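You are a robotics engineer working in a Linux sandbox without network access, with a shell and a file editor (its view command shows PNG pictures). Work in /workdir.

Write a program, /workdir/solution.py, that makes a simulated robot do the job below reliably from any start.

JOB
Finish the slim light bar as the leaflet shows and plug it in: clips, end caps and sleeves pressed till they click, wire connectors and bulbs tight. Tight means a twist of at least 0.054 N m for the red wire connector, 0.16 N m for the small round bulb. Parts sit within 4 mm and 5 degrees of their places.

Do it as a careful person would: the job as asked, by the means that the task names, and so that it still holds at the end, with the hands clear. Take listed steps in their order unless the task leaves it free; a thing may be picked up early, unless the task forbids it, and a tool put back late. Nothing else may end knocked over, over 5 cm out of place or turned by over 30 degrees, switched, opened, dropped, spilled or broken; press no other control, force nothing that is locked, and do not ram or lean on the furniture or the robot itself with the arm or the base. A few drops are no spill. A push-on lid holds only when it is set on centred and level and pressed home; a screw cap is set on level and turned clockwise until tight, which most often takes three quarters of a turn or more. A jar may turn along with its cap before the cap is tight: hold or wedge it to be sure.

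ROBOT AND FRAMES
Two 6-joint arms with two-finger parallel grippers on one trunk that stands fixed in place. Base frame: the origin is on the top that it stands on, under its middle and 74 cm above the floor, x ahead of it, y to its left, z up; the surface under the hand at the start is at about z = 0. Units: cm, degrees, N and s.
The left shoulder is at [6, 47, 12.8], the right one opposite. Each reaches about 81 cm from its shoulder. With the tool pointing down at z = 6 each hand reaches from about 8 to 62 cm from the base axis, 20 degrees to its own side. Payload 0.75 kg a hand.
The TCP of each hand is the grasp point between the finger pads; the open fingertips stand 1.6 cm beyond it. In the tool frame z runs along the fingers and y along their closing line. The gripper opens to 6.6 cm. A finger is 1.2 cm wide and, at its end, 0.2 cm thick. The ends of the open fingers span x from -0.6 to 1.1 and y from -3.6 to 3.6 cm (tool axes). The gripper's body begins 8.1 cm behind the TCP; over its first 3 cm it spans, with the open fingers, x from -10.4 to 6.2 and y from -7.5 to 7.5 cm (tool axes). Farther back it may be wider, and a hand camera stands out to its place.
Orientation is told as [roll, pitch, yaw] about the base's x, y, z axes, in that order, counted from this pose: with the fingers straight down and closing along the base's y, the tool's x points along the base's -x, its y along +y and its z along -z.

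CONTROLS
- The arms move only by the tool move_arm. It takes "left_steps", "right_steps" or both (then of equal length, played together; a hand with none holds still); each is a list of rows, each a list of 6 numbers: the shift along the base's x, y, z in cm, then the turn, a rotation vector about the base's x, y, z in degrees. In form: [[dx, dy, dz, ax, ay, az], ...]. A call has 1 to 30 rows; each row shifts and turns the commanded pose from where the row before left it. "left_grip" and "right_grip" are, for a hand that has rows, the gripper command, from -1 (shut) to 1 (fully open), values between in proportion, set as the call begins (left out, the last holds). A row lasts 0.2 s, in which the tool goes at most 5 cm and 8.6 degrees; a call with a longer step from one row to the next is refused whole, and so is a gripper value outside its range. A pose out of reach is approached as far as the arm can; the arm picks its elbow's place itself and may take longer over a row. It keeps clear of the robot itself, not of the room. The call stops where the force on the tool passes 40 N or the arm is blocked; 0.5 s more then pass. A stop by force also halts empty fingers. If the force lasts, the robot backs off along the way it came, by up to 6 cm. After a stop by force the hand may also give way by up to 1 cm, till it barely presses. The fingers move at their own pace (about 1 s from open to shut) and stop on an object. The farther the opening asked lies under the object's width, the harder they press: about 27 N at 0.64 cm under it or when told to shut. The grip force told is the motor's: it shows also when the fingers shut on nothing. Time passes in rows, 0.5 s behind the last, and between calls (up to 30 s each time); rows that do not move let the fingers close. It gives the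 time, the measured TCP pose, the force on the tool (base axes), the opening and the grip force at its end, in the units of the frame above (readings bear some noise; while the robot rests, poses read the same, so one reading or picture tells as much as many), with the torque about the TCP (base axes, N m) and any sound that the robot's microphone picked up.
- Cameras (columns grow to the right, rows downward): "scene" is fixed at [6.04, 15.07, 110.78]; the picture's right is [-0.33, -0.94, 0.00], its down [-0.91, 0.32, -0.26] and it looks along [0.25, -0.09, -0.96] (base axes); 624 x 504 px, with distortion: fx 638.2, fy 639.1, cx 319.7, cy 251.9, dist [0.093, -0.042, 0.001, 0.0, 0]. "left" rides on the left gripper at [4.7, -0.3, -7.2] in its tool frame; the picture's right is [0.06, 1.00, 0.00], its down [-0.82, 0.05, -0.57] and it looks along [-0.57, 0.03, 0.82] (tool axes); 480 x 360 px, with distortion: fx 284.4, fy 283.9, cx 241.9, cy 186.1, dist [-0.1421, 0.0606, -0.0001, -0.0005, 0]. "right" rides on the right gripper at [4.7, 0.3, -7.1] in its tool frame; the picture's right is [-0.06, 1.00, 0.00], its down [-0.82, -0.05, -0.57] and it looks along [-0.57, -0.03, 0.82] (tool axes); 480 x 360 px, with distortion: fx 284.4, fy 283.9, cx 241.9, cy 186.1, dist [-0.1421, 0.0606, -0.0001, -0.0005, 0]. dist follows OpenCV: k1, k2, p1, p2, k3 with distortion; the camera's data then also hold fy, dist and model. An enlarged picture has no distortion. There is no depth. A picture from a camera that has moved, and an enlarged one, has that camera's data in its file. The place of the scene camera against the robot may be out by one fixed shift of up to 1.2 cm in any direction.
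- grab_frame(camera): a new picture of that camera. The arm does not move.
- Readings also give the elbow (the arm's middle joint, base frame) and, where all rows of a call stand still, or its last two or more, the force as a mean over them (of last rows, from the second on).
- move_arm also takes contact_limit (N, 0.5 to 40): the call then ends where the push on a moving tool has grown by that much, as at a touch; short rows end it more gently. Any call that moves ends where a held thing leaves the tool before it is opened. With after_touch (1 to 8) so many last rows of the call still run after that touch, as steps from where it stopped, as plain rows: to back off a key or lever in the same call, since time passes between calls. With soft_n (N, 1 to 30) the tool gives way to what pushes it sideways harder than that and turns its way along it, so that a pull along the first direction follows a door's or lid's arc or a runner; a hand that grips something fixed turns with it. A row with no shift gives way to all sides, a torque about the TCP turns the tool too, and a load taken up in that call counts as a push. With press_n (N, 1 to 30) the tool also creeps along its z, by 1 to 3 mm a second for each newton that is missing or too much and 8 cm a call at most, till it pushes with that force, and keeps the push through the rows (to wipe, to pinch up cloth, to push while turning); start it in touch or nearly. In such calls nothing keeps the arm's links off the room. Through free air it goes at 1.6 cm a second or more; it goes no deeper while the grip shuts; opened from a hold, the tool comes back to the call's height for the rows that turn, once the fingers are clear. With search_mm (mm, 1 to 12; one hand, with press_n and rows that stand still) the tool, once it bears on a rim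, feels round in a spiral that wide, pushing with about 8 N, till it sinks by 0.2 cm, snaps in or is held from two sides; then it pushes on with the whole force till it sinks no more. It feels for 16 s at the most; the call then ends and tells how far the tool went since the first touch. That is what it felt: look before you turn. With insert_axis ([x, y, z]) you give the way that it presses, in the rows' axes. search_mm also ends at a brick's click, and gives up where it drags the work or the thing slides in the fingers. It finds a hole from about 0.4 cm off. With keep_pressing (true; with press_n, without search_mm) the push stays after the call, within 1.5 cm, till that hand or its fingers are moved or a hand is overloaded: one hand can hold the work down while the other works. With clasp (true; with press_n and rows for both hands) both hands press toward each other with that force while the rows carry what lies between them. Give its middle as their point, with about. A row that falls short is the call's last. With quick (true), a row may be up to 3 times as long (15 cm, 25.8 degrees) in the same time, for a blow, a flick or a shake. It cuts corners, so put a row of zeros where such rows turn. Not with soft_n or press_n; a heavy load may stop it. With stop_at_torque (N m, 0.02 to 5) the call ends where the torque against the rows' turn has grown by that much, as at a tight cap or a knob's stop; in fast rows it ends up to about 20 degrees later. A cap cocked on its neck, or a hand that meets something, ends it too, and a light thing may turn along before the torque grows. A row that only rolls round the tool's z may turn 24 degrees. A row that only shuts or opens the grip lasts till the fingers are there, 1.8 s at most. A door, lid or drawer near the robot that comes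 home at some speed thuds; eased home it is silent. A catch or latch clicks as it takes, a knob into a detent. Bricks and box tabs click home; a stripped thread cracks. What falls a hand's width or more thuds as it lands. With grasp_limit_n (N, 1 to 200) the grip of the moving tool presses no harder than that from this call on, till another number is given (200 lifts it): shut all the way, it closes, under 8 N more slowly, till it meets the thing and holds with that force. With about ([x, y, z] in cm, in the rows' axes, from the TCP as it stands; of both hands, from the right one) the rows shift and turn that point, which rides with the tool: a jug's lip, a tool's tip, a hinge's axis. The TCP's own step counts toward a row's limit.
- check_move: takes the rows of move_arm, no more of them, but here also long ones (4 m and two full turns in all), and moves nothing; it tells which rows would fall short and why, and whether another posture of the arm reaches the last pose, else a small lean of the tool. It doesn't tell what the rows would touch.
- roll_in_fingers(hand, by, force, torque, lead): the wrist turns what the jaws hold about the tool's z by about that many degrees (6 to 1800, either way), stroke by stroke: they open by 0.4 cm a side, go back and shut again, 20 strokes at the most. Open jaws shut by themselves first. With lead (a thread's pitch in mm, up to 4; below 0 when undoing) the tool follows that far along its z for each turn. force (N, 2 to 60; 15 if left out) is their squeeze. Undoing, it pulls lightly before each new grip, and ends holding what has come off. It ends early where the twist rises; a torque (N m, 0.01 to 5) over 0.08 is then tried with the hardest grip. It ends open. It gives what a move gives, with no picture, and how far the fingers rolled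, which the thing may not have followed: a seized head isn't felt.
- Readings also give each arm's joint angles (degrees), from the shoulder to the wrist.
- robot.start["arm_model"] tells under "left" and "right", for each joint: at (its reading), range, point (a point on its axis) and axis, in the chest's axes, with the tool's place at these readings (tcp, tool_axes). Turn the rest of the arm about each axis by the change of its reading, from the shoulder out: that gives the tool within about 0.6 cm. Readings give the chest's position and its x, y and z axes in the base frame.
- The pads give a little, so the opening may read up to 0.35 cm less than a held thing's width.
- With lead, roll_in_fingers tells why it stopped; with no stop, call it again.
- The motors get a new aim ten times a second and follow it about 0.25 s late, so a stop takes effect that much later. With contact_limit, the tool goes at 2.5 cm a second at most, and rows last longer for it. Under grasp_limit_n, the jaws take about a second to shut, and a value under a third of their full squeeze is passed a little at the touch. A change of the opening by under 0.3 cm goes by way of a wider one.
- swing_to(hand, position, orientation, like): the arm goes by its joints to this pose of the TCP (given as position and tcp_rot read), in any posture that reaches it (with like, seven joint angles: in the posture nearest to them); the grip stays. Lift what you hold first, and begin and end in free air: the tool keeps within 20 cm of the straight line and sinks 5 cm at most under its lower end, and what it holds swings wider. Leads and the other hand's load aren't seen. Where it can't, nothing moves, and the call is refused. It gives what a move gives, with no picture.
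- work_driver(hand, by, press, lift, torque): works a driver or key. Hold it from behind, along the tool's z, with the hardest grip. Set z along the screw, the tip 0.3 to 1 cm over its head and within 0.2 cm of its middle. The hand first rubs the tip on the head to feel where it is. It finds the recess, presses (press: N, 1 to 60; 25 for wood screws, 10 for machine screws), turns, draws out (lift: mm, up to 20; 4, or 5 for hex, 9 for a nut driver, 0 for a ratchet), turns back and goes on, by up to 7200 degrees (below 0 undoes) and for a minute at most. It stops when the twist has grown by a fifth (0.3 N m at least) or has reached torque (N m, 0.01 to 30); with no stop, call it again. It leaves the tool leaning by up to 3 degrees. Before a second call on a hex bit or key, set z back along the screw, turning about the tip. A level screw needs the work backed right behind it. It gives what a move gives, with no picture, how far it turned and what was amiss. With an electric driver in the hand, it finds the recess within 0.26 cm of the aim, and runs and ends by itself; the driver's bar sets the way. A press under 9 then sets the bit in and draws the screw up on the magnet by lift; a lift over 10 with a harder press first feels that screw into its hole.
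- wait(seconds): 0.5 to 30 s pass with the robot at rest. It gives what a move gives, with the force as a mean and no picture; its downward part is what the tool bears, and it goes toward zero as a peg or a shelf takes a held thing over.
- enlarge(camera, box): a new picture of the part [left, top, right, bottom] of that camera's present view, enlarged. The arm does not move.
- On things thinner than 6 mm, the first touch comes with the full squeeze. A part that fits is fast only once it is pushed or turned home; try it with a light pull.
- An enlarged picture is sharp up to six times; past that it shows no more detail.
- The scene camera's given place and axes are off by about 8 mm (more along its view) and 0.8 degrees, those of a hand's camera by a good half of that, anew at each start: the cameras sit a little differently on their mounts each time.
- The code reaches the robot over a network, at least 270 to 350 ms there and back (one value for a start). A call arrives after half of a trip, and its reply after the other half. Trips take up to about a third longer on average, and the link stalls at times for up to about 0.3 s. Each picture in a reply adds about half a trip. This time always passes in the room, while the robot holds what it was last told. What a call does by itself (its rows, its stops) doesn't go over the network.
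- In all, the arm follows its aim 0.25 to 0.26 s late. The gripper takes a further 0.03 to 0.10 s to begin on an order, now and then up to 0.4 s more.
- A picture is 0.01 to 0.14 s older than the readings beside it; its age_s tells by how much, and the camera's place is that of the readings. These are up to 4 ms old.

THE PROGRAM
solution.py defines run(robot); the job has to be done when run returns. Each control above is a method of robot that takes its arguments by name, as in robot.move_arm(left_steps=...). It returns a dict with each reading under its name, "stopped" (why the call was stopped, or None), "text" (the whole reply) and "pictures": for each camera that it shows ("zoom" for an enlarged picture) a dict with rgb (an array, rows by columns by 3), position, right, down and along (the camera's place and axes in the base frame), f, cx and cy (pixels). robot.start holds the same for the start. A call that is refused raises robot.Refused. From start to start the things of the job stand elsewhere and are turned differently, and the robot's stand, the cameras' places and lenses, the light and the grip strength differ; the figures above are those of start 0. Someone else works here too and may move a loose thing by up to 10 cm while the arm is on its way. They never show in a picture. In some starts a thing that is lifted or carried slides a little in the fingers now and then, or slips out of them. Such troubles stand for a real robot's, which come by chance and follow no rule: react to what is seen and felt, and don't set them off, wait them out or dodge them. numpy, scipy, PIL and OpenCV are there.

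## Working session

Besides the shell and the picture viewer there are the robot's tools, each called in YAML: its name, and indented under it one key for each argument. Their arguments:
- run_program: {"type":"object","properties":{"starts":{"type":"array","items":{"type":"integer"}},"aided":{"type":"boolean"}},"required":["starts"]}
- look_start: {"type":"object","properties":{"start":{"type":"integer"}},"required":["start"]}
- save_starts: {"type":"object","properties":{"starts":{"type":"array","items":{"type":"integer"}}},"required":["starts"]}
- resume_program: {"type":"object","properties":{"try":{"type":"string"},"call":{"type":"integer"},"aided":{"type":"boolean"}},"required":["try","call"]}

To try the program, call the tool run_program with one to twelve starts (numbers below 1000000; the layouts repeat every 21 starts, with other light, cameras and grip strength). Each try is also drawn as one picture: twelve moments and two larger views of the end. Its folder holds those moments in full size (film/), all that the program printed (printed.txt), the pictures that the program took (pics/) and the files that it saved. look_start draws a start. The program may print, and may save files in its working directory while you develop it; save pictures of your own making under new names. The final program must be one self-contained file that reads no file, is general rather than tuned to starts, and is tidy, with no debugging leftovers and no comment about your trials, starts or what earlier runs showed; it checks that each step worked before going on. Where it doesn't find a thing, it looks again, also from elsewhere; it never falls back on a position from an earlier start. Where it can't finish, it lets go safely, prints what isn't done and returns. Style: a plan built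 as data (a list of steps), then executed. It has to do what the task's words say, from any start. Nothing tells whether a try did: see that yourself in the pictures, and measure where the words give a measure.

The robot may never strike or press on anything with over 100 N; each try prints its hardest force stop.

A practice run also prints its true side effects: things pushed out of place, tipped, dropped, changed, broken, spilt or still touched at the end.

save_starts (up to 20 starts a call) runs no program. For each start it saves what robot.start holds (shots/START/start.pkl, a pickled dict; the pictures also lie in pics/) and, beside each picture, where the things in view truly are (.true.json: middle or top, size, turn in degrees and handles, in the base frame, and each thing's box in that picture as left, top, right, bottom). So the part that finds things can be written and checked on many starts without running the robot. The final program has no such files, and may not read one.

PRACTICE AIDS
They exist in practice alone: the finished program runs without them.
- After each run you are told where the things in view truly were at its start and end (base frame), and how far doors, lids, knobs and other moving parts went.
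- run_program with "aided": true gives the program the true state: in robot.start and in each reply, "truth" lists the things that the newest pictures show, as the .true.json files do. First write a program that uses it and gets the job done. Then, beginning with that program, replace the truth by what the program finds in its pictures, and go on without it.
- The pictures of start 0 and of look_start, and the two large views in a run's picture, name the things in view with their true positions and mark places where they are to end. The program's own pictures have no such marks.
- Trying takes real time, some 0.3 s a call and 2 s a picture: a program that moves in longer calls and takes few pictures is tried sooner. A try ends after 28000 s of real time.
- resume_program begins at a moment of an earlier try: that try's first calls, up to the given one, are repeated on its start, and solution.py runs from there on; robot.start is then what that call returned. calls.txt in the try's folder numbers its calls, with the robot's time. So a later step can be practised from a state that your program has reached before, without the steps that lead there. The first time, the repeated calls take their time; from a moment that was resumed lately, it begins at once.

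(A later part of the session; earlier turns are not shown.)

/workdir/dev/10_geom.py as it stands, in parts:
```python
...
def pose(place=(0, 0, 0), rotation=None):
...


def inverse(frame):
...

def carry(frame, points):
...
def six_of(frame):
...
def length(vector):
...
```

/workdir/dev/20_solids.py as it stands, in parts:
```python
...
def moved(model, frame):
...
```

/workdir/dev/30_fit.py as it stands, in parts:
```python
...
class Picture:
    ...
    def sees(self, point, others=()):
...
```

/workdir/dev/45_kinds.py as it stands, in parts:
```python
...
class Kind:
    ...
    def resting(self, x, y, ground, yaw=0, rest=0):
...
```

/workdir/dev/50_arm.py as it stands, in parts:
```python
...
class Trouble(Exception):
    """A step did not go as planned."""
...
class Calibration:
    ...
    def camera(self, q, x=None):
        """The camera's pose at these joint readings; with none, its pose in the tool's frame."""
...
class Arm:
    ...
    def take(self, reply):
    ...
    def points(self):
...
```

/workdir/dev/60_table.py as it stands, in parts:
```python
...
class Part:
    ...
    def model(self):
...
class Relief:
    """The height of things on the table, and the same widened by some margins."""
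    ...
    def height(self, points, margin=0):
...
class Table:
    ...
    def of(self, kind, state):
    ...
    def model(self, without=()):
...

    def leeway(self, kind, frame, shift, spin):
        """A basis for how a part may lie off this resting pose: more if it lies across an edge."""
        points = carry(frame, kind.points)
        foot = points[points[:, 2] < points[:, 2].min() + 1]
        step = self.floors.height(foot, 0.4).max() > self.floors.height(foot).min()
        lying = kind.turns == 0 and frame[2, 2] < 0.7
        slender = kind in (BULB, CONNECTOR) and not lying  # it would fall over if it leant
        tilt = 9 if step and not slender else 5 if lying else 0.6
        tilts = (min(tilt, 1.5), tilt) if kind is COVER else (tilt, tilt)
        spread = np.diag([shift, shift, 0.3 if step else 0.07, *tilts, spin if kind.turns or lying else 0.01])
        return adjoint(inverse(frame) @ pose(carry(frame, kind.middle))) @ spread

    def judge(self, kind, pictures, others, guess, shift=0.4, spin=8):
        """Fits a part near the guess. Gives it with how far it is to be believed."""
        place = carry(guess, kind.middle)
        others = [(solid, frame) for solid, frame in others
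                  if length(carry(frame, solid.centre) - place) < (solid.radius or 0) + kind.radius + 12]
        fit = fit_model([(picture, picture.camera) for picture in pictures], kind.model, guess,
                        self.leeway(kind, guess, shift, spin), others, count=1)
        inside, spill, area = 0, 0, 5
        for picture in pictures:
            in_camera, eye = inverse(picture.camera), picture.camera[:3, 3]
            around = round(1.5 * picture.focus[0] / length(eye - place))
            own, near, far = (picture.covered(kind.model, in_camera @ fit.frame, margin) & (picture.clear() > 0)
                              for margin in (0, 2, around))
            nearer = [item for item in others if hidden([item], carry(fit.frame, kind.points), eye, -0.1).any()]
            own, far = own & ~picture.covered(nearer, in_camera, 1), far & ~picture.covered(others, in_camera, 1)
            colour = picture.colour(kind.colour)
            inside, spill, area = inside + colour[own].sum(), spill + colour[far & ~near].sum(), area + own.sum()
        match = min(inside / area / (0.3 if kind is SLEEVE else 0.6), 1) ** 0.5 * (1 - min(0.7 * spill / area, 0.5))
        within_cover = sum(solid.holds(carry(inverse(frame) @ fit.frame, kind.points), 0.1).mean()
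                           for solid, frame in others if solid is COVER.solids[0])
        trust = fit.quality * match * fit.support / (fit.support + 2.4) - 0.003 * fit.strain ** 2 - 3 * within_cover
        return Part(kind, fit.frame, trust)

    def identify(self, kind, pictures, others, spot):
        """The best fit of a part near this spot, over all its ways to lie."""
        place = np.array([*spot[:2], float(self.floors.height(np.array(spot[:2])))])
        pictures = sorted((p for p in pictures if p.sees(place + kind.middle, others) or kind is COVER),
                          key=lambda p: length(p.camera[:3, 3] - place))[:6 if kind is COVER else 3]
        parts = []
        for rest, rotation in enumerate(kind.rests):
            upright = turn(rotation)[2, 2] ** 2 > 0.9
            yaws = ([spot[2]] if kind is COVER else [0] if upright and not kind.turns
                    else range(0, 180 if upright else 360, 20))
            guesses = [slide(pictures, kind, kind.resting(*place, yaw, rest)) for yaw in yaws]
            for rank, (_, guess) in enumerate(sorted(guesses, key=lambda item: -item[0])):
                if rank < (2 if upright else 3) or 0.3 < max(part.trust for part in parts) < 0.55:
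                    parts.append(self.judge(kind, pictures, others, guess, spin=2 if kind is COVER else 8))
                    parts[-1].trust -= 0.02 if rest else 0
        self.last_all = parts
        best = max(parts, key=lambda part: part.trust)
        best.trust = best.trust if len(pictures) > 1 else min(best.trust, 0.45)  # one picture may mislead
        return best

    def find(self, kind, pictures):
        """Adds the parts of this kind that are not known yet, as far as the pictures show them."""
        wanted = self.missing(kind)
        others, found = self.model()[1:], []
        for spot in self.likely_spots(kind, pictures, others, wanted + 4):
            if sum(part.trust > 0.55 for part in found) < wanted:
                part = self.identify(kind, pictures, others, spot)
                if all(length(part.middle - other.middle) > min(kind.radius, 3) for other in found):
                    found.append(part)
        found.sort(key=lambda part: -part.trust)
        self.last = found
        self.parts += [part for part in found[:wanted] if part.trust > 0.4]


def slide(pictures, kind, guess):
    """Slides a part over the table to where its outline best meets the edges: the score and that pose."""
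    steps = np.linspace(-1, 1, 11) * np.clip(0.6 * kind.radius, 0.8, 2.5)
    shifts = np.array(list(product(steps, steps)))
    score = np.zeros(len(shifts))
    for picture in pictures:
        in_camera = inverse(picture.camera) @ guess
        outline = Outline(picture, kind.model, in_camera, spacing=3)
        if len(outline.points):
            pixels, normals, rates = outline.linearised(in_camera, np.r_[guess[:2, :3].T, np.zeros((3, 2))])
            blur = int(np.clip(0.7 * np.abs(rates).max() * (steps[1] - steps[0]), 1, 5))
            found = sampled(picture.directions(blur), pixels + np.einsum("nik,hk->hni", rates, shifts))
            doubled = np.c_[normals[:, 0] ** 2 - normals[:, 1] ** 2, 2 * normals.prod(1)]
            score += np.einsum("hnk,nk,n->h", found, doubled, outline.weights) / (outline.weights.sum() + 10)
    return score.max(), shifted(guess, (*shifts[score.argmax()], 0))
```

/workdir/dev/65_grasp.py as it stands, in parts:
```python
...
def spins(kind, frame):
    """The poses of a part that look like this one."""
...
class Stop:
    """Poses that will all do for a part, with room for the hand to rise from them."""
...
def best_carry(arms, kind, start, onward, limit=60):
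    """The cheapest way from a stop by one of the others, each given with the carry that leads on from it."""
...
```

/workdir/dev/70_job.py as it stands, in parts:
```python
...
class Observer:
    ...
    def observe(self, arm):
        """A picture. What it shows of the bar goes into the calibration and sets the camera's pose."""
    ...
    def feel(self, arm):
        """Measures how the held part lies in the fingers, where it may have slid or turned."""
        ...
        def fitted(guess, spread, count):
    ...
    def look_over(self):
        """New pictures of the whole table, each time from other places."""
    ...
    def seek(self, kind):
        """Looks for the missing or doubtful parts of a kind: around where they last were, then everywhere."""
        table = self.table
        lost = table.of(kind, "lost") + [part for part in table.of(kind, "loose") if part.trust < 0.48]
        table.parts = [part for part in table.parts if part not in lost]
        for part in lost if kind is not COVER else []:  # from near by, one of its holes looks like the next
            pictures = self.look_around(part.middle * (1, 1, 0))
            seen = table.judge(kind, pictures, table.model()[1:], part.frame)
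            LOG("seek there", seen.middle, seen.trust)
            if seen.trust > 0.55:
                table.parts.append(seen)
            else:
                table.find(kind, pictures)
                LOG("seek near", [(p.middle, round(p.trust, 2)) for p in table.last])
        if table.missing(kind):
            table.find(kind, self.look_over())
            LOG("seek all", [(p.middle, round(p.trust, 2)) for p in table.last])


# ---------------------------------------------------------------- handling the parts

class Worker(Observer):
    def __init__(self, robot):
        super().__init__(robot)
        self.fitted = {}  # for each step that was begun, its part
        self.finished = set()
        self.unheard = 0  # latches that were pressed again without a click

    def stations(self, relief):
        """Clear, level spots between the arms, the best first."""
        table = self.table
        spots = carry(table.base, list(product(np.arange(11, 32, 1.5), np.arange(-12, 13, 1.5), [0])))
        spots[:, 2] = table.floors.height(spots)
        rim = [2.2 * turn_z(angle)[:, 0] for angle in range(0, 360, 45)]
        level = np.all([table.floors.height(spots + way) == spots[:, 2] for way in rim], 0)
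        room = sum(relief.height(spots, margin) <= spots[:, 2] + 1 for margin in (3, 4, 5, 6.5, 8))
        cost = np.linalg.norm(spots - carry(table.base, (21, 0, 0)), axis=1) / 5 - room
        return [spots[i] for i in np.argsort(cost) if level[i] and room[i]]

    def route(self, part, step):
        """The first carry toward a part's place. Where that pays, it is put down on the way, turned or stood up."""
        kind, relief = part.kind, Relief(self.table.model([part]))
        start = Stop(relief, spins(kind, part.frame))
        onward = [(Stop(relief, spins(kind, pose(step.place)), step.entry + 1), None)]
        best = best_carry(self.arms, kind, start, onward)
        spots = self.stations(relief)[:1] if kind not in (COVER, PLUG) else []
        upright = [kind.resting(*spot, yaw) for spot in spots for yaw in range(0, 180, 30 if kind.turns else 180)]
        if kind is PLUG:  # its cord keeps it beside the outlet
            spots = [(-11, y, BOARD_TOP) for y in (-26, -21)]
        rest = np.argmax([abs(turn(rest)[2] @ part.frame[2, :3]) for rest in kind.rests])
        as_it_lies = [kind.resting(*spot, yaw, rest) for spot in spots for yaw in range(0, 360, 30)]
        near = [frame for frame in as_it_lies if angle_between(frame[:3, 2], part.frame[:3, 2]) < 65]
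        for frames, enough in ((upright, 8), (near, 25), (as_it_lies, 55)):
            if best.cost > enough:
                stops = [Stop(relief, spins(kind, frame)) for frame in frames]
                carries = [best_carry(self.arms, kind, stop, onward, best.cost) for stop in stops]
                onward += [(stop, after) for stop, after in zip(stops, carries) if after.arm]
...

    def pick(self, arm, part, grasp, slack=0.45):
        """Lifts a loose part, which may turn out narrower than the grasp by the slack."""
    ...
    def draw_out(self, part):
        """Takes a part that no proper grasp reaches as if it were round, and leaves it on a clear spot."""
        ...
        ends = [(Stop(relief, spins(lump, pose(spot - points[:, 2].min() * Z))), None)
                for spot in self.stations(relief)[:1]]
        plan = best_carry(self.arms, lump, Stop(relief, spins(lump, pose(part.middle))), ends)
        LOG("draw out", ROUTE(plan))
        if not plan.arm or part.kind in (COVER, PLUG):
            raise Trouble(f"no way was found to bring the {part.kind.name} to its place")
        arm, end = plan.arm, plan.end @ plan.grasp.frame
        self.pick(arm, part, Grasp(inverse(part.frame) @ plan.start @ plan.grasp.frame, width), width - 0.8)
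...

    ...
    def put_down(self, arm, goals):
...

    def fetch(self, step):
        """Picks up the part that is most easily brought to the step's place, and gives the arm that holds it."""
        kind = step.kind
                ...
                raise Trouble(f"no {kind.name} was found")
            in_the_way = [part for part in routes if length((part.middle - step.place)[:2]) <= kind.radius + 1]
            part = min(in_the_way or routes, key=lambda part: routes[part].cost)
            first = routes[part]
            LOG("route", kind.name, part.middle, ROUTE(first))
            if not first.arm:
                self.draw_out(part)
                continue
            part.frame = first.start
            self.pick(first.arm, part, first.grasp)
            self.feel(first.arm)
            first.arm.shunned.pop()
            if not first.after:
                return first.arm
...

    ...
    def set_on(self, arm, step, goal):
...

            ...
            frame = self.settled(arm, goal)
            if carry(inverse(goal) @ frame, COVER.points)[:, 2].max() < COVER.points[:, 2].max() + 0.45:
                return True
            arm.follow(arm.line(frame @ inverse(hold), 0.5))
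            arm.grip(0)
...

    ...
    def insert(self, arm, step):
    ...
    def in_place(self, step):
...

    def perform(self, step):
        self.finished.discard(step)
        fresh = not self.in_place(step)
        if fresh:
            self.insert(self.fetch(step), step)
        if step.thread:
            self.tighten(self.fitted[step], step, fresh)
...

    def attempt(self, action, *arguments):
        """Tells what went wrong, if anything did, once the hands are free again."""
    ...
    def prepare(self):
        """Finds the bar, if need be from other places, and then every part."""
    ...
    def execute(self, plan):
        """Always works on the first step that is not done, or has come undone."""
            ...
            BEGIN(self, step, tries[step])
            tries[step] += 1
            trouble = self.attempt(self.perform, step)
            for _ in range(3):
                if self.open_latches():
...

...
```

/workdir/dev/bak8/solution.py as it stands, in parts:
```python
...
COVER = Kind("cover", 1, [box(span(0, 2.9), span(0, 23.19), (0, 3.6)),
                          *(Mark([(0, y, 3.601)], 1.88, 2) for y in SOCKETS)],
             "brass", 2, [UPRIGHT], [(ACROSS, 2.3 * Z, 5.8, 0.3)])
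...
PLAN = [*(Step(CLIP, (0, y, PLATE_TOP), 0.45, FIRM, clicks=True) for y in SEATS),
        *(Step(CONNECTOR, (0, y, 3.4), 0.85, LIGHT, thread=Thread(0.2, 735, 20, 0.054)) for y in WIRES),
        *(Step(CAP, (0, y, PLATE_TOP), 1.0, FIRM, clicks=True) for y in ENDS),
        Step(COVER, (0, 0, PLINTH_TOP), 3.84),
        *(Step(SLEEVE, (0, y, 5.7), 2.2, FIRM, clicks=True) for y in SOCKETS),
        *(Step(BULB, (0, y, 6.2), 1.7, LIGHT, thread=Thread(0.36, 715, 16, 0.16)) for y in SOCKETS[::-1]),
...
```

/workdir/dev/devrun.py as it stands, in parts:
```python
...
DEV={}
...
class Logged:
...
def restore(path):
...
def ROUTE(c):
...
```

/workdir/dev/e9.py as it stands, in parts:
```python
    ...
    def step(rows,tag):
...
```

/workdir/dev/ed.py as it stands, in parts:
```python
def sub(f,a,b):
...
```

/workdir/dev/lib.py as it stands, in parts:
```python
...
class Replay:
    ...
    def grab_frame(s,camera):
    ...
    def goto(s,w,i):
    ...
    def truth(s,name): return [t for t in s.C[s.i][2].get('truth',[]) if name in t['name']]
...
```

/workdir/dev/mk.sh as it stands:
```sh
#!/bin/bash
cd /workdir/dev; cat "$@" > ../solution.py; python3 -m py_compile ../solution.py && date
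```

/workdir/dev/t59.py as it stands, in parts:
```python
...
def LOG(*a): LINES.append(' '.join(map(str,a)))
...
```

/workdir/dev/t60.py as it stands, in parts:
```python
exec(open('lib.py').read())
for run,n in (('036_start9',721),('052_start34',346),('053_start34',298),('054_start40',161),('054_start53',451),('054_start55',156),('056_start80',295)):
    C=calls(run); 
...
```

```bash
cd /workdir/dev; cat ed.py; cat > p1.py <<'E'
exec(open('ed.py').read())
T,J='60_table.py','70_job.py'
sub(T,'''        step = self.floors.height(foot, 0.4).max() > self.floors.height(foot).min()
''','''        step = max(self.floors.height(foot, 0.4).max(), foot[:, 2].min() - 0.3) > self.floors.height(foot).min()
''')
sub(T,'''more if it lies across an edge."""''','''more if it lies across an edge or is held up."""''')
sub(T,'''        pictures = sorted((p for p in pictures if p.sees(place + kind.middle, others) or kind is COVER),
                          key=lambda p: length(p.camera[:3, 3] - place))[:6 if kind is COVER else 3]
        parts = []
''','''        pictures, parts = best_views(pictures, kind, place + kind.middle, others), []
''')
sub(T,'''        found.sort(key=lambda part: -part.trust)
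''','''        if kind is COVER and wanted and all(part.trust < 0.55 for part in found):  # it may have dropped on the bar
            views = best_views(pictures, kind, kind.middle, others)
            found += [self.judge(kind, views, others, pose((PLINTH_TOP + h) * Z), spin=1) for h in (0, 1, 2.2, 3.2)]
        found.sort(key=lambda part: -part.trust)
''')
sub(T,'''def slide(pictures, kind, guess):''','''def best_views(pictures, kind, middle, others):
    """The nearest few pictures that would show a part there."""
    showing = [picture for picture in pictures if kind is COVER or picture.sees(middle, others)]
    return sorted(showing, key=lambda picture: length(picture.camera[:3, 3] - middle))[:6 if kind is COVER else 3]


def slide(pictures, kind, guess):''')
sub(J,'''            LOG("seek all", [(p.middle, round(p.trust, 2)) for p in table.last])
''','''            LOG("seek all", [(p.middle, round(p.trust, 2)) for p in table.last])

    def take_stock(self):
        """Checks that the loose parts are still where they were, and looks for those that are not."""
        pictures = self.look_over()
        for kind in KINDS:
            for part in self.table.of(kind, "loose"):
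                others = self.table.model([part])[1:]
                views = best_views(pictures, kind, part.middle, others)
                LOG("stock", kind.name, part.middle, len(views), views and round(self.table.judge(kind, views, others, part.frame).trust, 2))
                if views and self.table.judge(kind, views, others, part.frame).trust < 0.3:
                    part.state = "lost"
        for kind in KINDS:
            self.seek(kind)
''')
sub(J,'''    def stations(self, relief):
        """Clear, level spots between the arms, the best first."""
        table = self.table
''','''    def stations(self, kind, relief):
        """Where a part may be put down for a while: the best clear, level spot between the arms."""
        if kind in (COVER, PLUG):  # the one is too long for that, and the other's cord keeps it beside the outlet
            return [(-11, y, BOARD_TOP) for y in (-26, -21) if kind is PLUG]
        table = self.table
''')
sub(J,'''        return [spots[i] for i in np.argsort(cost) if level[i] and room[i]]
''','''        return [spots[i] for i in np.argsort(cost) if level[i] and room[i]][:1]
''')
sub(J,'''        spots = self.stations(relief)[:1] if kind not in (COVER, PLUG) else []
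        upright = [kind.resting(*spot, yaw) for spot in spots for yaw in range(0, 180, 30 if kind.turns else 180)]
        if kind is PLUG:  # its cord keeps it beside the outlet
            spots = [(-11, y, BOARD_TOP) for y in (-26, -21)]
''','''        spots = self.stations(kind, relief)
        upright = [kind.resting(*spot, yaw) for spot in spots for yaw in range(0, 180, 30 if kind.turns else 180)
                   if kind is not PLUG]
''')
sub(J,'''                for spot in self.stations(relief)[:1]]
''','''                for spot in self.stations(part.kind, relief)]
''')
sub(J,'''        if not plan.arm or part.kind in (COVER, PLUG):
            raise Trouble(f"no way was found to bring the {part.kind.name} to its place")
''','''        if not plan.arm or part.kind is PLUG:
            raise Trouble(f"no way was found to take the {part.kind.name}")
''')
sub(J,'''    def fetch(self, step):
''','''    def take(self, part, plan):
        part.frame = plan.start
        self.pick(plan.arm, part, plan.grasp)
        self.feel(plan.arm)
        plan.arm.shunned.pop()

    def put_aside(self, part):
        kind, relief = part.kind, Relief(self.table.model([part]))
        ends = [(Stop(relief, spins(kind, kind.resting(*spot, yaw, rest))), None) for spot, rest, yaw
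                in product(self.stations(kind, relief), range(len(kind.rests)), range(0, 360, 45))]
        plan = best_carry(self.arms, kind, Stop(relief, spins(kind, part.frame)), ends)
        LOG("put aside", kind.name, part.middle, ROUTE(plan), plan.arm and six_of(plan.end))
        if plan.arm:
            self.take(part, plan)
            self.put_down(plan.arm, spins(kind, plan.end))
        else:
            self.draw_out(part)

    def in_the_way(self, kind, frame, margin):
        """The loose parts of other kinds that come this near to a part in this pose, seen from above."""
        room = Relief(moved(kind.model, frame))
        return [part for part in self.table.parts if part.state == "loose" and part.kind not in (kind, COVER)
                and room.height(carry(part.frame, part.kind.points), margin).any()]

    def make_way(self, part, step):
        """Frees a part for which no route was found. The cover and the plug stay, and their neighbour goes."""
        if part.kind not in (COVER, PLUG):
            return self.draw_out(part)
        ends = (part.frame, pose(step.place))
        near = [(length(other.middle - carry(end, part.kind.middle)), other)
                for end in ends for other in self.in_the_way(part.kind, end, 6)]
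        if not near:
            raise Trouble(f"no way was found to bring the {part.kind.name} to its place")
        self.put_aside(min(near, key=lambda item: item[0])[1])

    def fetch(self, step):
''')
sub(J,'''            in_the_way = [part for part in routes if length((part.middle - step.place)[:2]) <= kind.radius + 1]
            part = min(in_the_way or routes, key=lambda part: routes[part].cost)
''','''            on_the_spot = [part for part in routes if length((part.middle - step.place)[:2]) <= kind.radius + 1]
            part = min(on_the_spot or routes, key=lambda part: routes[part].cost)
''')
sub(J,'''                self.draw_out(part)
                continue
            part.frame = first.start
            self.pick(first.arm, part, first.grasp)
            self.feel(first.arm)
            first.arm.shunned.pop()
''','''                self.make_way(part, step)
                continue
            self.take(part, first)
''')
sub(J,'''            if carry(inverse(goal) @ frame, COVER.points)[:, 2].max() < COVER.points[:, 2].max() + 0.45:
                return True
''','''            if covers(frame):
                return True
''')
sub(J,'''class Worker(Observer):
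''','''def covers(frame):
    """Whether a cover in this pose is down on the bar."""
    rise = carry(frame, COVER.points)[:, 2].max() - COVER.points[:, 2].max() - PLINTH_TOP
    return abs(rise) < 0.45 and length(frame[:2, 3]) < 1


class Worker(Observer):
''')
sub(J,'''    def perform(self, step):
        self.finished.discard(step)
        fresh = not self.in_place(step)
        if fresh:
            self.insert(self.fetch(step), step)
''','''    def perform(self, step, failures):
        self.finished.discard(step)
        if step.kind is COVER or failures > 1:
            self.take_stock()
        for part in self.table.of(COVER, "loose") if step.kind is COVER else []:
            if covers(part.frame):  # it slid home when it left the fingers
                self.fitted[step], part.state, part.frame = part, "fitted", pose(step.place)
        fresh = not self.in_place(step)
        if fresh:
            for part in self.in_the_way(step.kind, pose(step.place), 0.3):
                self.put_aside(part)
            self.insert(self.fetch(step), step)
''')
sub(J,'''            tries[step] += 1
            trouble = self.attempt(self.perform, step)
''','''            trouble = self.attempt(self.perform, step, tries[step])
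            tries[step] += 1
''')
E
python3 p1.py; grep -n "dv.py" *.sh *.py | head -5; cat t59.py | head -30
```

```text
def sub(f,a,b):
    s=open(f).read(); assert s.count(a)==1,(f,s.count(a),a); open(f,'w').write(s.replace(a,b))
ba.py:1:exec(open('dv.py').read())
ds.py:1:exec(open('dv.py').read())
lib.py:1:exec(open('dv.py').read())
p10.py:1:exec(open('dv.py').read())
p8.py:1:exec(open('dv.py').read())
# open-loop replay of sight/feel: t59.py TAG STEPS RUN...
exec(open('lib.py').read())
tag=sys.argv[1]; steps=eval(sys.argv[2])
if os.path.exists('patch_%s.py'%tag): exec(open('patch_%s.py'%tag).read())
LINES=[]
def LOG(*a): LINES.append(' '.join(map(str,a)))
def SHOW(*a): pass
def TRUTH(*a): return ''
out=[]
for run in sys.argv[3:]:
    R=Replay(run); log=open(f'../runs/{run}/log.txt').read().split('\n')
    org=next(np.array(t['centre'][:2]+[0])+(12.2,31.4,0) for c in R.C for t in c[2].get('truth',[]) if 'plug' in t['name'] and 'centre' in t)
    for k in steps:
        if not os.path.exists(f'../runs/{run}/cp_{k}.pkl'): continue
        w=restore(f'../runs/{run}/cp_{k}.pkl'); on=False; part=None
        for l in log:
            if ' checkpoint ' in l: on=l.split()[3]==str(k)
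            if not on or not l[:1].isdigit(): continue
            n=int(l.split()[0])
            if 'TROUBLE' in l or 'draw out' in l: break
            m=re.search(r'route (\w[\w ]*?) \[(.*)\] (\S+)$',l)
            if m:
                route=m[3]; mid=np.array(m[2].split(),float)
                for a in w.arms:
                    if a.part: a.part.frame=a.held; a.part.state='loose'; a.part=None
                part=min([p for p in w.table.parts if p.kind.name==m[1]],key=lambda p:length(p.middle-mid))
                if length(part.middle-mid)>1: break
            if ' gripped ' in l:
                arm.take(R.C[n][2]); hold=inverse(arm.tool)@part.frame
                arm.part,arm.hold,arm.clearness=part,shifted(hold,-carry(hold,part.kind.middle)[1]*Y),1; part.state='held'
```

```bash
cd /workdir/dev; tail -c 300 dv.py; cat [0-9]*.py devrun.py > dv.py; cat > t61.py <<'E'
exec(open('lib.py').read())
def SHOW(*a): pass
def LOG(*a): pass
for run,a,b in (('054_start40',165,193),('054_start40',194,221),('053_start34',302,330),('053_start34',331,358),('054_start55',160,186)):
    R=Replay(run); w=restore(f'../runs/{run}/cp_6.pkl') if os.path.exists(f'../runs/{run}/cp_6.pkl') else None
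    if w is None: print(run,os.listdir(f'../runs/{run}')); continue
    w.table.parts=[p for p in w.table.parts if p.kind is not COVER]
    P=[]
    for i in sorted(R.F):
        if a<=i<=b:
            arm=R.goto(w,i); P.append(w.observe(arm)); tr=R.truth('cover') or tr
    t0=time.time(); w.table.find(COVER,P)
    print(run,len(P),'%.0fs'%(time.time()-t0),tr[0]['centre'],tr[0].get('tilt'))
    for p in w.table.last: print('    %.2f'%p.trust,six_of(p.frame),covers(p.frame))
    for part in w.table.parts:
        if part.state=='loose':
            others=w.table.model([part])[1:]; v=best_views(P,part.kind,part.middle,others)
            print(part.kind.name[:3],len(v),v and round(w.table.judge(part.kind,v,others,part.frame).trust,2),end='; ')
    print()
E
sed -i 's/^    P=\[\]/    P=[]; tr=[]/' t61.py; python3 t61.py
```

```text
ows,w*cols,3),np.uint8)
    for k,i in enumerate(ims):
        i=np.ascontiguousarray(i.astype(np.uint8))
        if labels: cv2.putText(i,str(labels[k]),(4,16),0,0.5,(255,255,0),1,cv2.LINE_AA)
        W[k//cols*h:k//cols*h+i.shape[0],k%cols*w:k%cols*w+i.shape[1]]=i
    Image.fromarray(W).save(out)Traceback (most recent call last):
  File "/workdir/dev/t61.py", line 5, in <module>
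    R=Replay(run); w=restore(f'../runs/{run}/cp_6.pkl') if os.path.exists(f'../runs/{run}/cp_6.pkl') else None
  File "<string>", line 28, in __init__
  File "<string>", line 24, in picfiles
NameError: name 'glob' is not defined. Did you forget to import 'glob'?
```

```bash
cd /workdir/dev; ls; grep -l "dv.py" * 2>/dev/null | grep -v -E "^t[0-9]" ; grep -l "fromarray(W).save(out)" *.py bak*/* | head
```

```text
00_head.py
10_geom.py
20_solids.py
30_fit.py
40_models.py
45_kinds.py
50_arm.py
55_bar.py
60_table.py
65_grasp.py
68_plan.py
70_job.py
80_run.py
a.log
b.log
ba.py
bak5
bak6
bak7
bak8
base0.py
chk_all.pkl
devrun.py
ds.py
ds0.pkl
ds1.pkl
ds11.pkl
ds15.pkl
ds16.pkl
ds19.pkl
ds5.pkl
ds6.pkl
ds9.pkl
dv.py
e1.py
e10.py
e11.py
e12.py
e13.py
e14.py
e15.py
e16.py
e17.py
e18.py
e19.py
e2.py
e20.py
e21.py
e22.py
e23.py
e24.py
e3.py
e4.py
e5.py
e6.py
e7.py
e8.py
e9.py
ed.py
fe_base.pkl
fe_c1.pkl
fe_crowd.pkl
fit_bulb.pkl
fit_cap.pkl
fit_clip.pkl
fit_connector.pkl
fit_cover.pkl
fit_plug.pkl
fit_sleeve.pkl
full.py
hd.py
hd_conn.pkl
hits.pkl
kin0.py
lag.pkl
lib.py
mk.sh
o1.txt
o2.txt
o_041_start1.txt
o_041_start16.txt
o_041_start7.txt
old_70_job.txt
p1.py
p10.py
p8.py
p9.py
plot.py
r_041_start16_left.pkl
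r_041_start16_right.pkl
r_041_start1_left.pkl
r_041_start1_right.pkl
r_041_start7_left.pkl
r_041_start7_right.pkl
res.py
sh.py
strip.py
t.py
t1.py
t10.py
t11.py
t12.py
t13.py
t14.py
t15.py
t16.py
t17.py
t18.py
t19.py
t2.py
t20.py
t21.py
t22.py
t23.py
t24.py
t25.py
t26.py
t27.py
t28.py
t29.py
t3.py
t30.py
t31.py
t32.py
t33.py
t34.py
t35.py
t36.py
t37.py
t38.py
t39.py
t4.py
t40.py
t41.py
t42.py
t43.py
t44.py
t45.py
t46.py
t47.py
t48.py
t49.py
t5.py
t50.py
t51.py
t52.py
t53.py
t54.py
t55.py
t56.py
t57.py
t58.py
t59.py
t6.py
t60.py
t61.py
t7.py
t8.py
t9.py
tri.py
ba.py
ds.py
lib.py
p10.py
p8.py
p9.py
```

```bash
cd /workdir/dev; ls bak8 | tr '\n' ' '; cat > dv.py <<'E'
import glob,json,os,sys,time,pickle
from PIL import Image
for _f in sorted(glob.glob('/workdir/dev/[0-9]*.py'))+['/workdir/dev/devrun.py']: exec(compile(open(_f).read(),_f,'exec'))
E
python3 t61.py
```

```text
00_head.py 10_geom.py 20_solids.py 30_fit.py 40_models.py 45_kinds.py 50_arm.py 55_bar.py 60_table.py 65_grasp.py 68_plan.py 70_job.py 80_run.py devrun.py solution.py 054_start40 12 6s [35.7, -1.6, 3.9] 0
    0.91 [-0.09 -0.08  2.09 -0.14 -0.18  0.02] True
    0.88 [-0.07 -0.09  2.14 -0.13 -0.57  0.02] True
    0.49 [-0.14 -0.08  3.95  3.43 -0.07  0.06] False
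    -0.01 [-0.11  0.09  2.93  2.48 -0.23  0.03] False
bul 3 0.66; bul 2 0.65; bul 3 0.69; bul 1 0.61; sle 2 0.81; sle 1 0.81; sle 2 0.8; sle 2 0.81; plu 3 0.57; cli 3 0.62; cli 1 0.68; con 3 0.82; con 3 0.83; cov 6 0.2; 
054_start40 12 6s [35.7, -1.6, 3.9] 0
    0.90 [-0.08 -0.08  2.08 -0.18 -0.07 -0.  ] True
    0.67 [-0.42 -0.2   2.73 -0.13  4.2   0.02] False
    0.55 [-0.65 -0.44  3.58 -0.58  6.78 -0.02] False
    0.46 [-0.02 -0.1   2.11 -0.26 -1.12 -0.01] True
bul 2 0.67; bul 0 []; bul 3 0.67; bul 2 0.65; sle 2 0.83; sle 2 0.84; sle 2 0.75; sle 1 0.77; plu 3 0.63; cli 3 0.61; cli 3 0.71; con 3 0.78; con 3 0.85; cov 6 0.48; 
053_start34 ['log.txt', 'film', 'calls.txt', 'solution.py', 'ov', 'printed.txt', 'calls.pkl', 'pics', 'film.png']
053_start34 ['log.txt', 'film', 'calls.txt', 'solution.py', 'ov', 'printed.txt', 'calls.pkl', 'pics', 'film.png']
054_start55 12 10s [32.2, 0.8, 5.8] 83
    0.28 [ 0.26 -0.39  2.1   0.11 -0.25  0.01] True
    0.27 [ 0.11 -0.19  4.23 -2.3  -1.85  1.22] False
    0.26 [ 0.04  1.56  1.99  3.32  8.67 53.07] False
    0.26 [ 0.31 -0.21  3.01  0.91 -1.38  0.06] False
    0.25 [0.13 0.01 4.97 0.3  1.76 0.23] False
    0.23 [-1.81  4.41  2.3   0.38  0.74 56.82] False
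    0.23 [-4.01  1.3   1.22 -1.5  -2.87 44.85] False
    0.14 [-10.71  10.37   0.98   0.65  -1.07  54.25] False
    0.14 [-16.27  13.29   0.09   4.34  12.26  38.53] False
bul 3 0.66; bul 1 0.57; bul 3 0.73; bul 3 0.56; sle 3 0.31; sle 2 0.71; sle 3 0.69; sle 1 0.53; plu 3 0.5; cli 3 0.77; cli 1 0.64; con 3 0.84; con 3 0.78; 
```

```bash
cd /workdir/dev; grep -n "judge(\|leeway(" [0-9]*.py | cut -c1-170; cat > p2.py <<'E'
exec(open('ed.py').read())
T='60_table.py'
sub(T,'def leeway(self, kind, frame, shift, spin):','def leeway(self, kind, frame):')
sub(T,'''        tilts = (min(tilt, 1.5), tilt) if kind is COVER else (tilt, tilt)
        spread = np.diag([shift, shift, 0.3 if step else 0.07, *tilts, spin if kind.turns or lying else 0.01])
''','''        turns = (min(tilt, 1.5), tilt, 2) if kind is COVER else (tilt, tilt, 8 if kind.turns or lying else 0.01)
        spread = np.diag([0.4, 0.4, 0.3 if step else 0.07, *turns])
''')
sub(T,'def judge(self, kind, pictures, others, guess, shift=0.4, spin=8):','def judge(self, kind, pictures, others, guess):')
sub(T,'self.leeway(kind, guess, shift, spin)','self.leeway(kind, guess)')
sub(T,', guess, spin=2 if kind is COVER else 8))',', guess))')
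sub(T,'* Z), spin=1) for h','* Z)) for h')
E
python3 p2.py; sed -i "s#w=restore(f'../runs/{run}/cp_6.pkl') if os.path.exists(f'../runs/{run}/cp_6.pkl') else None#w=restore('../runs/%s/cp_6.pkl'%run.replace('053','052'))#" t61.py; python3 t61.py
cat > e25.py <<'E'
def run(robot):
    robot=Logged(robot); DEV['t0']=time.time()
    w=Worker(robot)
    try: w.prepare(); w.execute(PLAN[6:7])
    except (Trouble,TimeoutError) as e: print('not done',repr(e))
    LOG('END real %.0f'%(time.time()-DEV['t0']))
E
./mk.sh [0-9]*.py devrun.py e25.py
```

```text
60_table.py:128:    def leeway(self, kind, frame, shift, spin):
60_table.py:140:    def judge(self, kind, pictures, others, guess, shift=0.4, spin=8):
60_table.py:146:                        self.leeway(kind, guess, shift, spin), others, count=1)
60_table.py:174:                    parts.append(self.judge(kind, pictures, others, guess, spin=2 if kind is COVER else 8))
60_table.py:192:            found += [self.judge(kind, views, others, pose((PLINTH_TOP + h) * Z), spin=1) for h in (0, 1, 2.2, 3.2)]
70_job.py:103:        seen = self.table.judge(part.kind, [picture], self.table.model([part])[1:], part.frame)
70_job.py:165:            seen = table.judge(kind, pictures, table.model()[1:], part.frame)
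70_job.py:183:                LOG("stock", kind.name, part.middle, len(views), views and round(self.table.judge(kind, views, others, part.frame).trust, 2))
70_job.py:184:                if views and self.table.judge(kind, views, others, part.frame).trust < 0.3:
054_start40 12 4s [35.7, -1.6, 3.9] 0
    0.91 [-0.09 -0.08  2.09 -0.14 -0.18  0.02] True
    0.88 [-0.07 -0.09  2.14 -0.13 -0.57  0.02] True
    0.67 [-0.59  0.08  2.91  0.11  6.94  0.08] False
    0.46 [-0.19 -0.02  4.44  2.76  0.82  0.1 ] False
bul 3 0.66; bul 2 0.65; bul 3 0.69; bul 1 0.61; sle 2 0.81; sle 1 0.81; sle 2 0.8; sle 2 0.81; plu 3 0.57; cli 3 0.62; cli 1 0.68; con 3 0.82; con 3 0.83; cov 6 0.2; 
054_start40 12 4s [35.7, -1.6, 3.9] 0
    0.89 [-0.08 -0.08  2.08 -0.18 -0.08 -0.  ] True
    0.65 [-0.16 -0.19  2.48 -0.16  0.28  0.  ] False
    0.46 [ 0.   -0.09  2.11 -0.25 -1.58 -0.  ] True
    0.43 [-0.13 -0.04  4.58 -0.96 -4.34 -0.52] False
bul 2 0.67; bul 0 []; bul 3 0.67; bul 2 0.65; sle 2 0.83; sle 2 0.84; sle 2 0.75; sle 1 0.77; plu 3 0.63; cli 3 0.61; cli 3 0.71; con 3 0.78; con 3 0.85; cov 6 0.48; 
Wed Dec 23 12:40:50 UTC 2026Traceback (most recent call last):
  File "/workdir/dev/t61.py", line 13, in <module>
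    print(run,len(P),'%.0fs'%(time.time()-t0),tr[0]['centre'],tr[0].get('tilt'))
                                              ~~^^^
IndexError: list index out of range
```

resume_program:
  try: "057_start20"
  call: 29
  aided: true

```text
start 20: the program crashed; ended at 108 s after 0 calls; force stops 0; side effects: none; picture: runs/063_start20/film.png
truly, at the start (base frame, cm): brass cover middle [16.6, 5.9, 2.4], turned -109.0 degrees; yellow cord clip middle [19.7, 44.2, 1.0], turned -93.0 degrees; red wire connector middle [15.3, 33.2, 1.2], turned 118.0 degrees; black end cap middle [47.0, 45.1, 2.5], turned -144.0 degrees; yellow cord clip middle [49.0, 22.3, 1.9], turned 60.0 degrees; red wire connector middle [41.7, 11.6, 2.1], turned -158.0 degrees; black end cap middle [53.2, -32.3, 2.3], turned 42.0 degrees; brass sleeve middle [45.8, 3.1, 2.0], turned -90.0 degrees; small round bulb middle [45.8, 35.6, 4.9], turned -90.0 degrees; brass sleeve middle [45.8, -5.2, 2.0], turned -90.0 degrees; small round bulb middle [64.5, 44.9, 4.0], turned 83.0 degrees; brass sleeve middle [45.8, -13.5, 2.0], turned -90.0 degrees; small round bulb middle [64.8, 33.9, 4.0], turned -52.0 degrees; brass sleeve middle [45.8, -21.8, 2.0], turned -90.0 degrees; small round bulb middle [47.5, 13.4, 4.9], turned 57.0 degrees; light bar plug middle [23.6, -22.9, 1.7], turned 180.0 degrees
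truly, at the end (base frame, cm): brass cover middle [16.6, 5.9, 2.4], turned -109.0 degrees; yellow cord clip middle [19.7, 44.2, 1.0], turned -93.0 degrees; red wire connector middle [15.3, 33.2, 1.2], turned 118.0 degrees; black end cap middle [47.0, 45.1, 2.5], turned -144.0 degrees; yellow cord clip middle [49.0, 22.3, 1.9], turned 60.0 degrees; red wire connector middle [41.7, 11.6, 2.1], turned -158.0 degrees; black end cap middle [53.2, -32.3, 2.3], turned 42.0 degrees; brass sleeve middle [45.8, 3.1, 2.0], turned -90.0 degrees; small round bulb middle [45.8, 35.6, 4.9], turned -90.0 degrees; brass sleeve middle [45.8, -5.2, 2.0], turned -90.0 degrees; small round bulb middle [64.5, 44.9, 4.0], turned 83.0 degrees; brass sleeve middle [45.8, -13.5, 2.0], turned -90.0 degrees; small round bulb middle [64.8, 33.9, 4.0], turned -52.0 degrees; brass sleeve middle [45.8, -21.8, 2.0], turned -90.0 degrees; small round bulb middle [40.5, 16.7, 3.8], turned 73.0 degrees; light bar plug middle [23.6, -22.9, 1.7], turned 180.0 degrees
Traceback (most recent call last):
  File "solution.py", line 2114, in run
    w=Worker(robot)
  File "solution.py", line 1566, in __init__
    super().__init__(robot)
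    ~~~~~~~~~~~~~~~~^^^^^^^
  File "solution.py", line 1386, in __init__
    self.arms = [Arm(robot, side) for side in ("left", "right")]
                 ~~~^^^^^^^^^^^^^
  File "solution.py", line 787, in __init__
    self.told_mount = inverse(read_pose(robot.start, side)) @ Picture(robot.start["pictures"][side]).told
                                                                      ~~~~~~~~~~~~~~~~~~~~~~~^^^^^^
KeyError: 'left'
```

```bash
cd /workdir/dev; cat > e25.py <<'E'
def run(robot):
    robot=Logged(robot); DEV['t0']=time.time()
    if 'left' not in robot.start['pictures']:
        robot.start['pictures']={s:robot.grab_frame(camera=s)['pictures'][s] for s in('left','right')}
        DEV['origin']=np.array([35.8,8.5,0])
    w=Worker(robot)
    try: w.prepare(); w.execute(PLAN[6:7])
    except (Trouble,TimeoutError) as e: print('not done',repr(e))
    LOG('END real %.0f'%(time.time()-DEV['t0']))
E
./mk.sh [0-9]*.py devrun.py e25.py; cat > t62.py <<'E'
exec(open('lib.py').read())
def SHOW(*a): pass
def LOG(*a): pass
fm=fit_model
def fit_model(*a,**k):
    f=fm(*a,**k)
    if a[1] is COVER.model: print('       fit %.2f/%.0f strain %.1f'%(f.quality,f.support,f.strain),six_of(f.frame))
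    return f
for run,a,b in (('054_start40',165,193),('053_start34',302,330),('053_start34',331,358)):
    R=Replay(run); w=restore('../runs/%s/cp_6.pkl'%run.replace('053','052'))
    w.table.parts=[p for p in w.table.parts if p.kind is not COVER]
    P=[]
    off=0 if run[:3]=='054' else 287
    print(len(R.C),min(R.F),max(R.F))
    for i in sorted(R.F):
        if a<=i+off<=b:
            arm=R.goto(w,i); P.append(w.observe(arm))
    t0=time.time(); w.table.find(COVER,P)
    for p in w.table.last: print('    %.2f'%p.trust,six_of(p.frame),covers(p.frame))
    for part in w.table.of(COVER,'loose'):
        others=w.table.model([part])[1:]; v=best_views(P,part.kind,part.middle,others)
        print(part.kind.name[:3],len(v),v and round(w.table.judge(part.kind,v,others,part.frame).trust,2))
E
python3 t62.py; head -3 ../runs/053_start34/log.txt
```

```text
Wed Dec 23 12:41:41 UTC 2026
286 3 283
       fit 0.92/284 strain 0.5 [-0.09 -0.08  2.09 -0.14 -0.18  0.02]
       fit 0.91/287 strain 3.2 [-0.07 -0.09  2.14 -0.13 -0.57  0.02]
       fit 0.74/290 strain 4.7 [-0.59  0.08  2.91  0.11  6.94  0.08]
       fit 0.50/170 strain 3.4 [-0.19 -0.02  4.44  2.76  0.82  0.1 ]
    0.91 [-0.09 -0.08  2.09 -0.14 -0.18  0.02] True
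    0.88 [-0.07 -0.09  2.14 -0.13 -0.57  0.02] True
    0.67 [-0.59  0.08  2.91  0.11  6.94  0.08] False
    0.46 [-0.19 -0.02  4.44  2.76  0.82  0.1 ] False
       fit 0.92/281 strain 0.2 [-0.08 -0.09  2.08 -0.22 -0.25  0.02]
cov 6 0.2
189 2 183
       fit 0.12/96 strain 2.2 [-6.32  5.35  0.9   1.57  3.75 -0.65]
       fit 0.12/80 strain 3.4 [-7.98 10.3   1.16 -1.41 11.91  0.44]
       fit 0.12/110 strain 2.9 [-6.12 15.91  1.18 -0.26  2.89 -0.  ]
       fit 0.13/121 strain 3.7 [ -6.22  21.06   0.81  -1.52 -20.56   0.62]
       fit 0.22/194 strain 2.4 [ 6.55 14.32  0.9  -1.81 -9.23 -0.13]
       fit 0.34/203 strain 0.4 [-0.09 -0.    2.06 -0.01 -0.01  0.02]
       fit 0.35/213 strain 1.9 [-0.53 -0.05  2.62  0.03  7.04  0.06]
       fit 0.39/243 strain 0.5 [-0.   -0.04  4.17 -0.34  0.55  0.21]
       fit 0.31/207 strain 0.7 [ 0.06  0.01  5.13  0.55 -1.1   0.12]
    0.37 [-0.   -0.04  4.17 -0.34  0.55  0.21] False
    0.30 [ 0.06  0.01  5.13  0.55 -1.1   0.12] False
    0.25 [-0.53 -0.05  2.62  0.03  7.04  0.06] False
    0.25 [-0.09 -0.    2.06 -0.01 -0.01  0.02] True
    0.15 [ 6.55 14.32  0.9  -1.81 -9.23 -0.13] False
    0.07 [-6.32  5.35  0.9   1.57  3.75 -0.65] False
    0.05 [-6.12 15.91  1.18 -0.26  2.89 -0.  ] False
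    0.04 [ -6.22  21.06   0.81  -1.52 -20.56   0.62] False
    0.02 [-7.98 10.3   1.16 -1.41 11.91  0.44] False
189 2 183
       fit 0.93/449 strain 0.5 [-0.08 -0.04  2.08 -0.21  0.07 -0.08]
       fit 0.92/452 strain 3.3 [-0.09 -0.05  2.09 -0.25  0.08 -0.09]
       fit 0.71/332 strain 5.0 [-0.22  0.08  2.86  1.96 -0.16  0.4 ]
       fit 0.66/346 strain 6.5 [-0.41  0.06  3.45  3.06  1.3   0.69]
    0.92 [-0.08 -0.04  2.08 -0.21  0.07 -0.08] True
    0.87 [-0.09 -0.05  2.09 -0.25  0.08 -0.09] True
    0.63 [-0.22  0.08  2.86  1.96 -0.16  0.4 ] False
    0.53 [-0.41  0.06  3.45  3.06  1.3   0.69] False
       fit 0.92/448 strain 0.1 [-0.09 -0.05  2.07 -0.28  0.11 -0.09]
cov 6 0.92
278 0s route cover [-9.98 -0.02  2.74] R0(2)
279 671s    follow [ 0.1   0.04 -0.04 -0.02 -0.12  0.09] [-1.5 -4.  -3.2]
280 671s    bar 0.82/395/0.4 [ 0.01  0.01  0.02  0.02  0.03 -0.04]
```

resume_program:
  try: "057_start20"
  call: 29
  aided: true

```text
start 20: the program ran to its end; ended at 1778 s after 730 calls; force stops 0; side effects: none; picture: runs/064_start20/film.png
truly, at the start (base frame, cm): brass cover middle [16.6, 5.9, 2.4], turned -109.0 degrees; yellow cord clip middle [19.7, 44.2, 1.0], turned -93.0 degrees; red wire connector middle [15.3, 33.2, 1.2], turned 118.0 degrees; black end cap middle [47.0, 45.1, 2.5], turned -144.0 degrees; yellow cord clip middle [49.0, 22.3, 1.9], turned 60.0 degrees; red wire connector middle [41.7, 11.6, 2.1], turned -158.0 degrees; black end cap middle [53.2, -32.3, 2.3], turned 42.0 degrees; brass sleeve middle [45.8, 3.1, 2.0], turned -90.0 degrees; small round bulb middle [45.8, 35.6, 4.9], turned -90.0 degrees; brass sleeve middle [45.8, -5.2, 2.0], turned -90.0 degrees; small round bulb middle [64.5, 44.9,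 4.0], turned 83.0 degrees; brass sleeve middle [45.8, -13.5, 2.0], turned -90.0 degrees; small round bulb middle [64.8, 33.9, 4.0], turned -52.0 degrees; brass sleeve middle [45.8, -21.8, 2.0], turned -90.0 degrees; small round bulb middle [47.5, 13.4, 4.9], turned 57.0 degrees; light bar plug middle [23.6, -22.9, 1.7], turned 180.0 degrees
truly, at the end (base frame, cm): brass cover middle [16.7, 5.9, 2.4], turned -108.0 degrees; yellow cord clip middle [19.7, 44.2, 1.0], turned -93.0 degrees; red wire connector middle [15.3, 33.2, 1.2], turned 118.0 degrees; black end cap middle [47.0, 45.1, 2.5], turned -144.0 degrees; yellow cord clip middle [49.0, 22.4, 1.9], turned 60.0 degrees; red wire connector middle [41.7, 11.7, 2.1], turned -158.0 degrees; black end cap middle [53.2, -32.3, 2.3], turned 42.0 degrees; brass sleeve middle [45.8, 3.2, 2.0], turned -90.0 degrees; small round bulb middle [45.8, 35.7, 4.9], turned -90.0 degrees; brass sleeve middle [45.8, -5.1, 2.0], turned -90.0 degrees; small round bulb middle [64.5, 44.9, 4.0], turned 83.0 degrees; brass sleeve middle [45.8, -13.4, 2.0], turned -90.0 degrees; small round bulb middle [64.8, 33.9, 4.0], turned -52.0 degrees; brass sleeve middle [45.8, -21.7, 2.0], turned -90.0 degrees; small round bulb middle [41.0, 17.6, 3.7], turned 70.0 degrees; light bar plug middle [23.6, -22.9, 1.7], turned 180.0 degrees
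Mishap: the cover did not go home.
Mishap: the cover did not go home.
Mishap: the cover did not go home.
Mishap: the cover did not go home.
Mishap: the cover did not go home.
Mishap: the cover did not go home.
Mishap: the cover did not go home.
not done TimeoutError()
```

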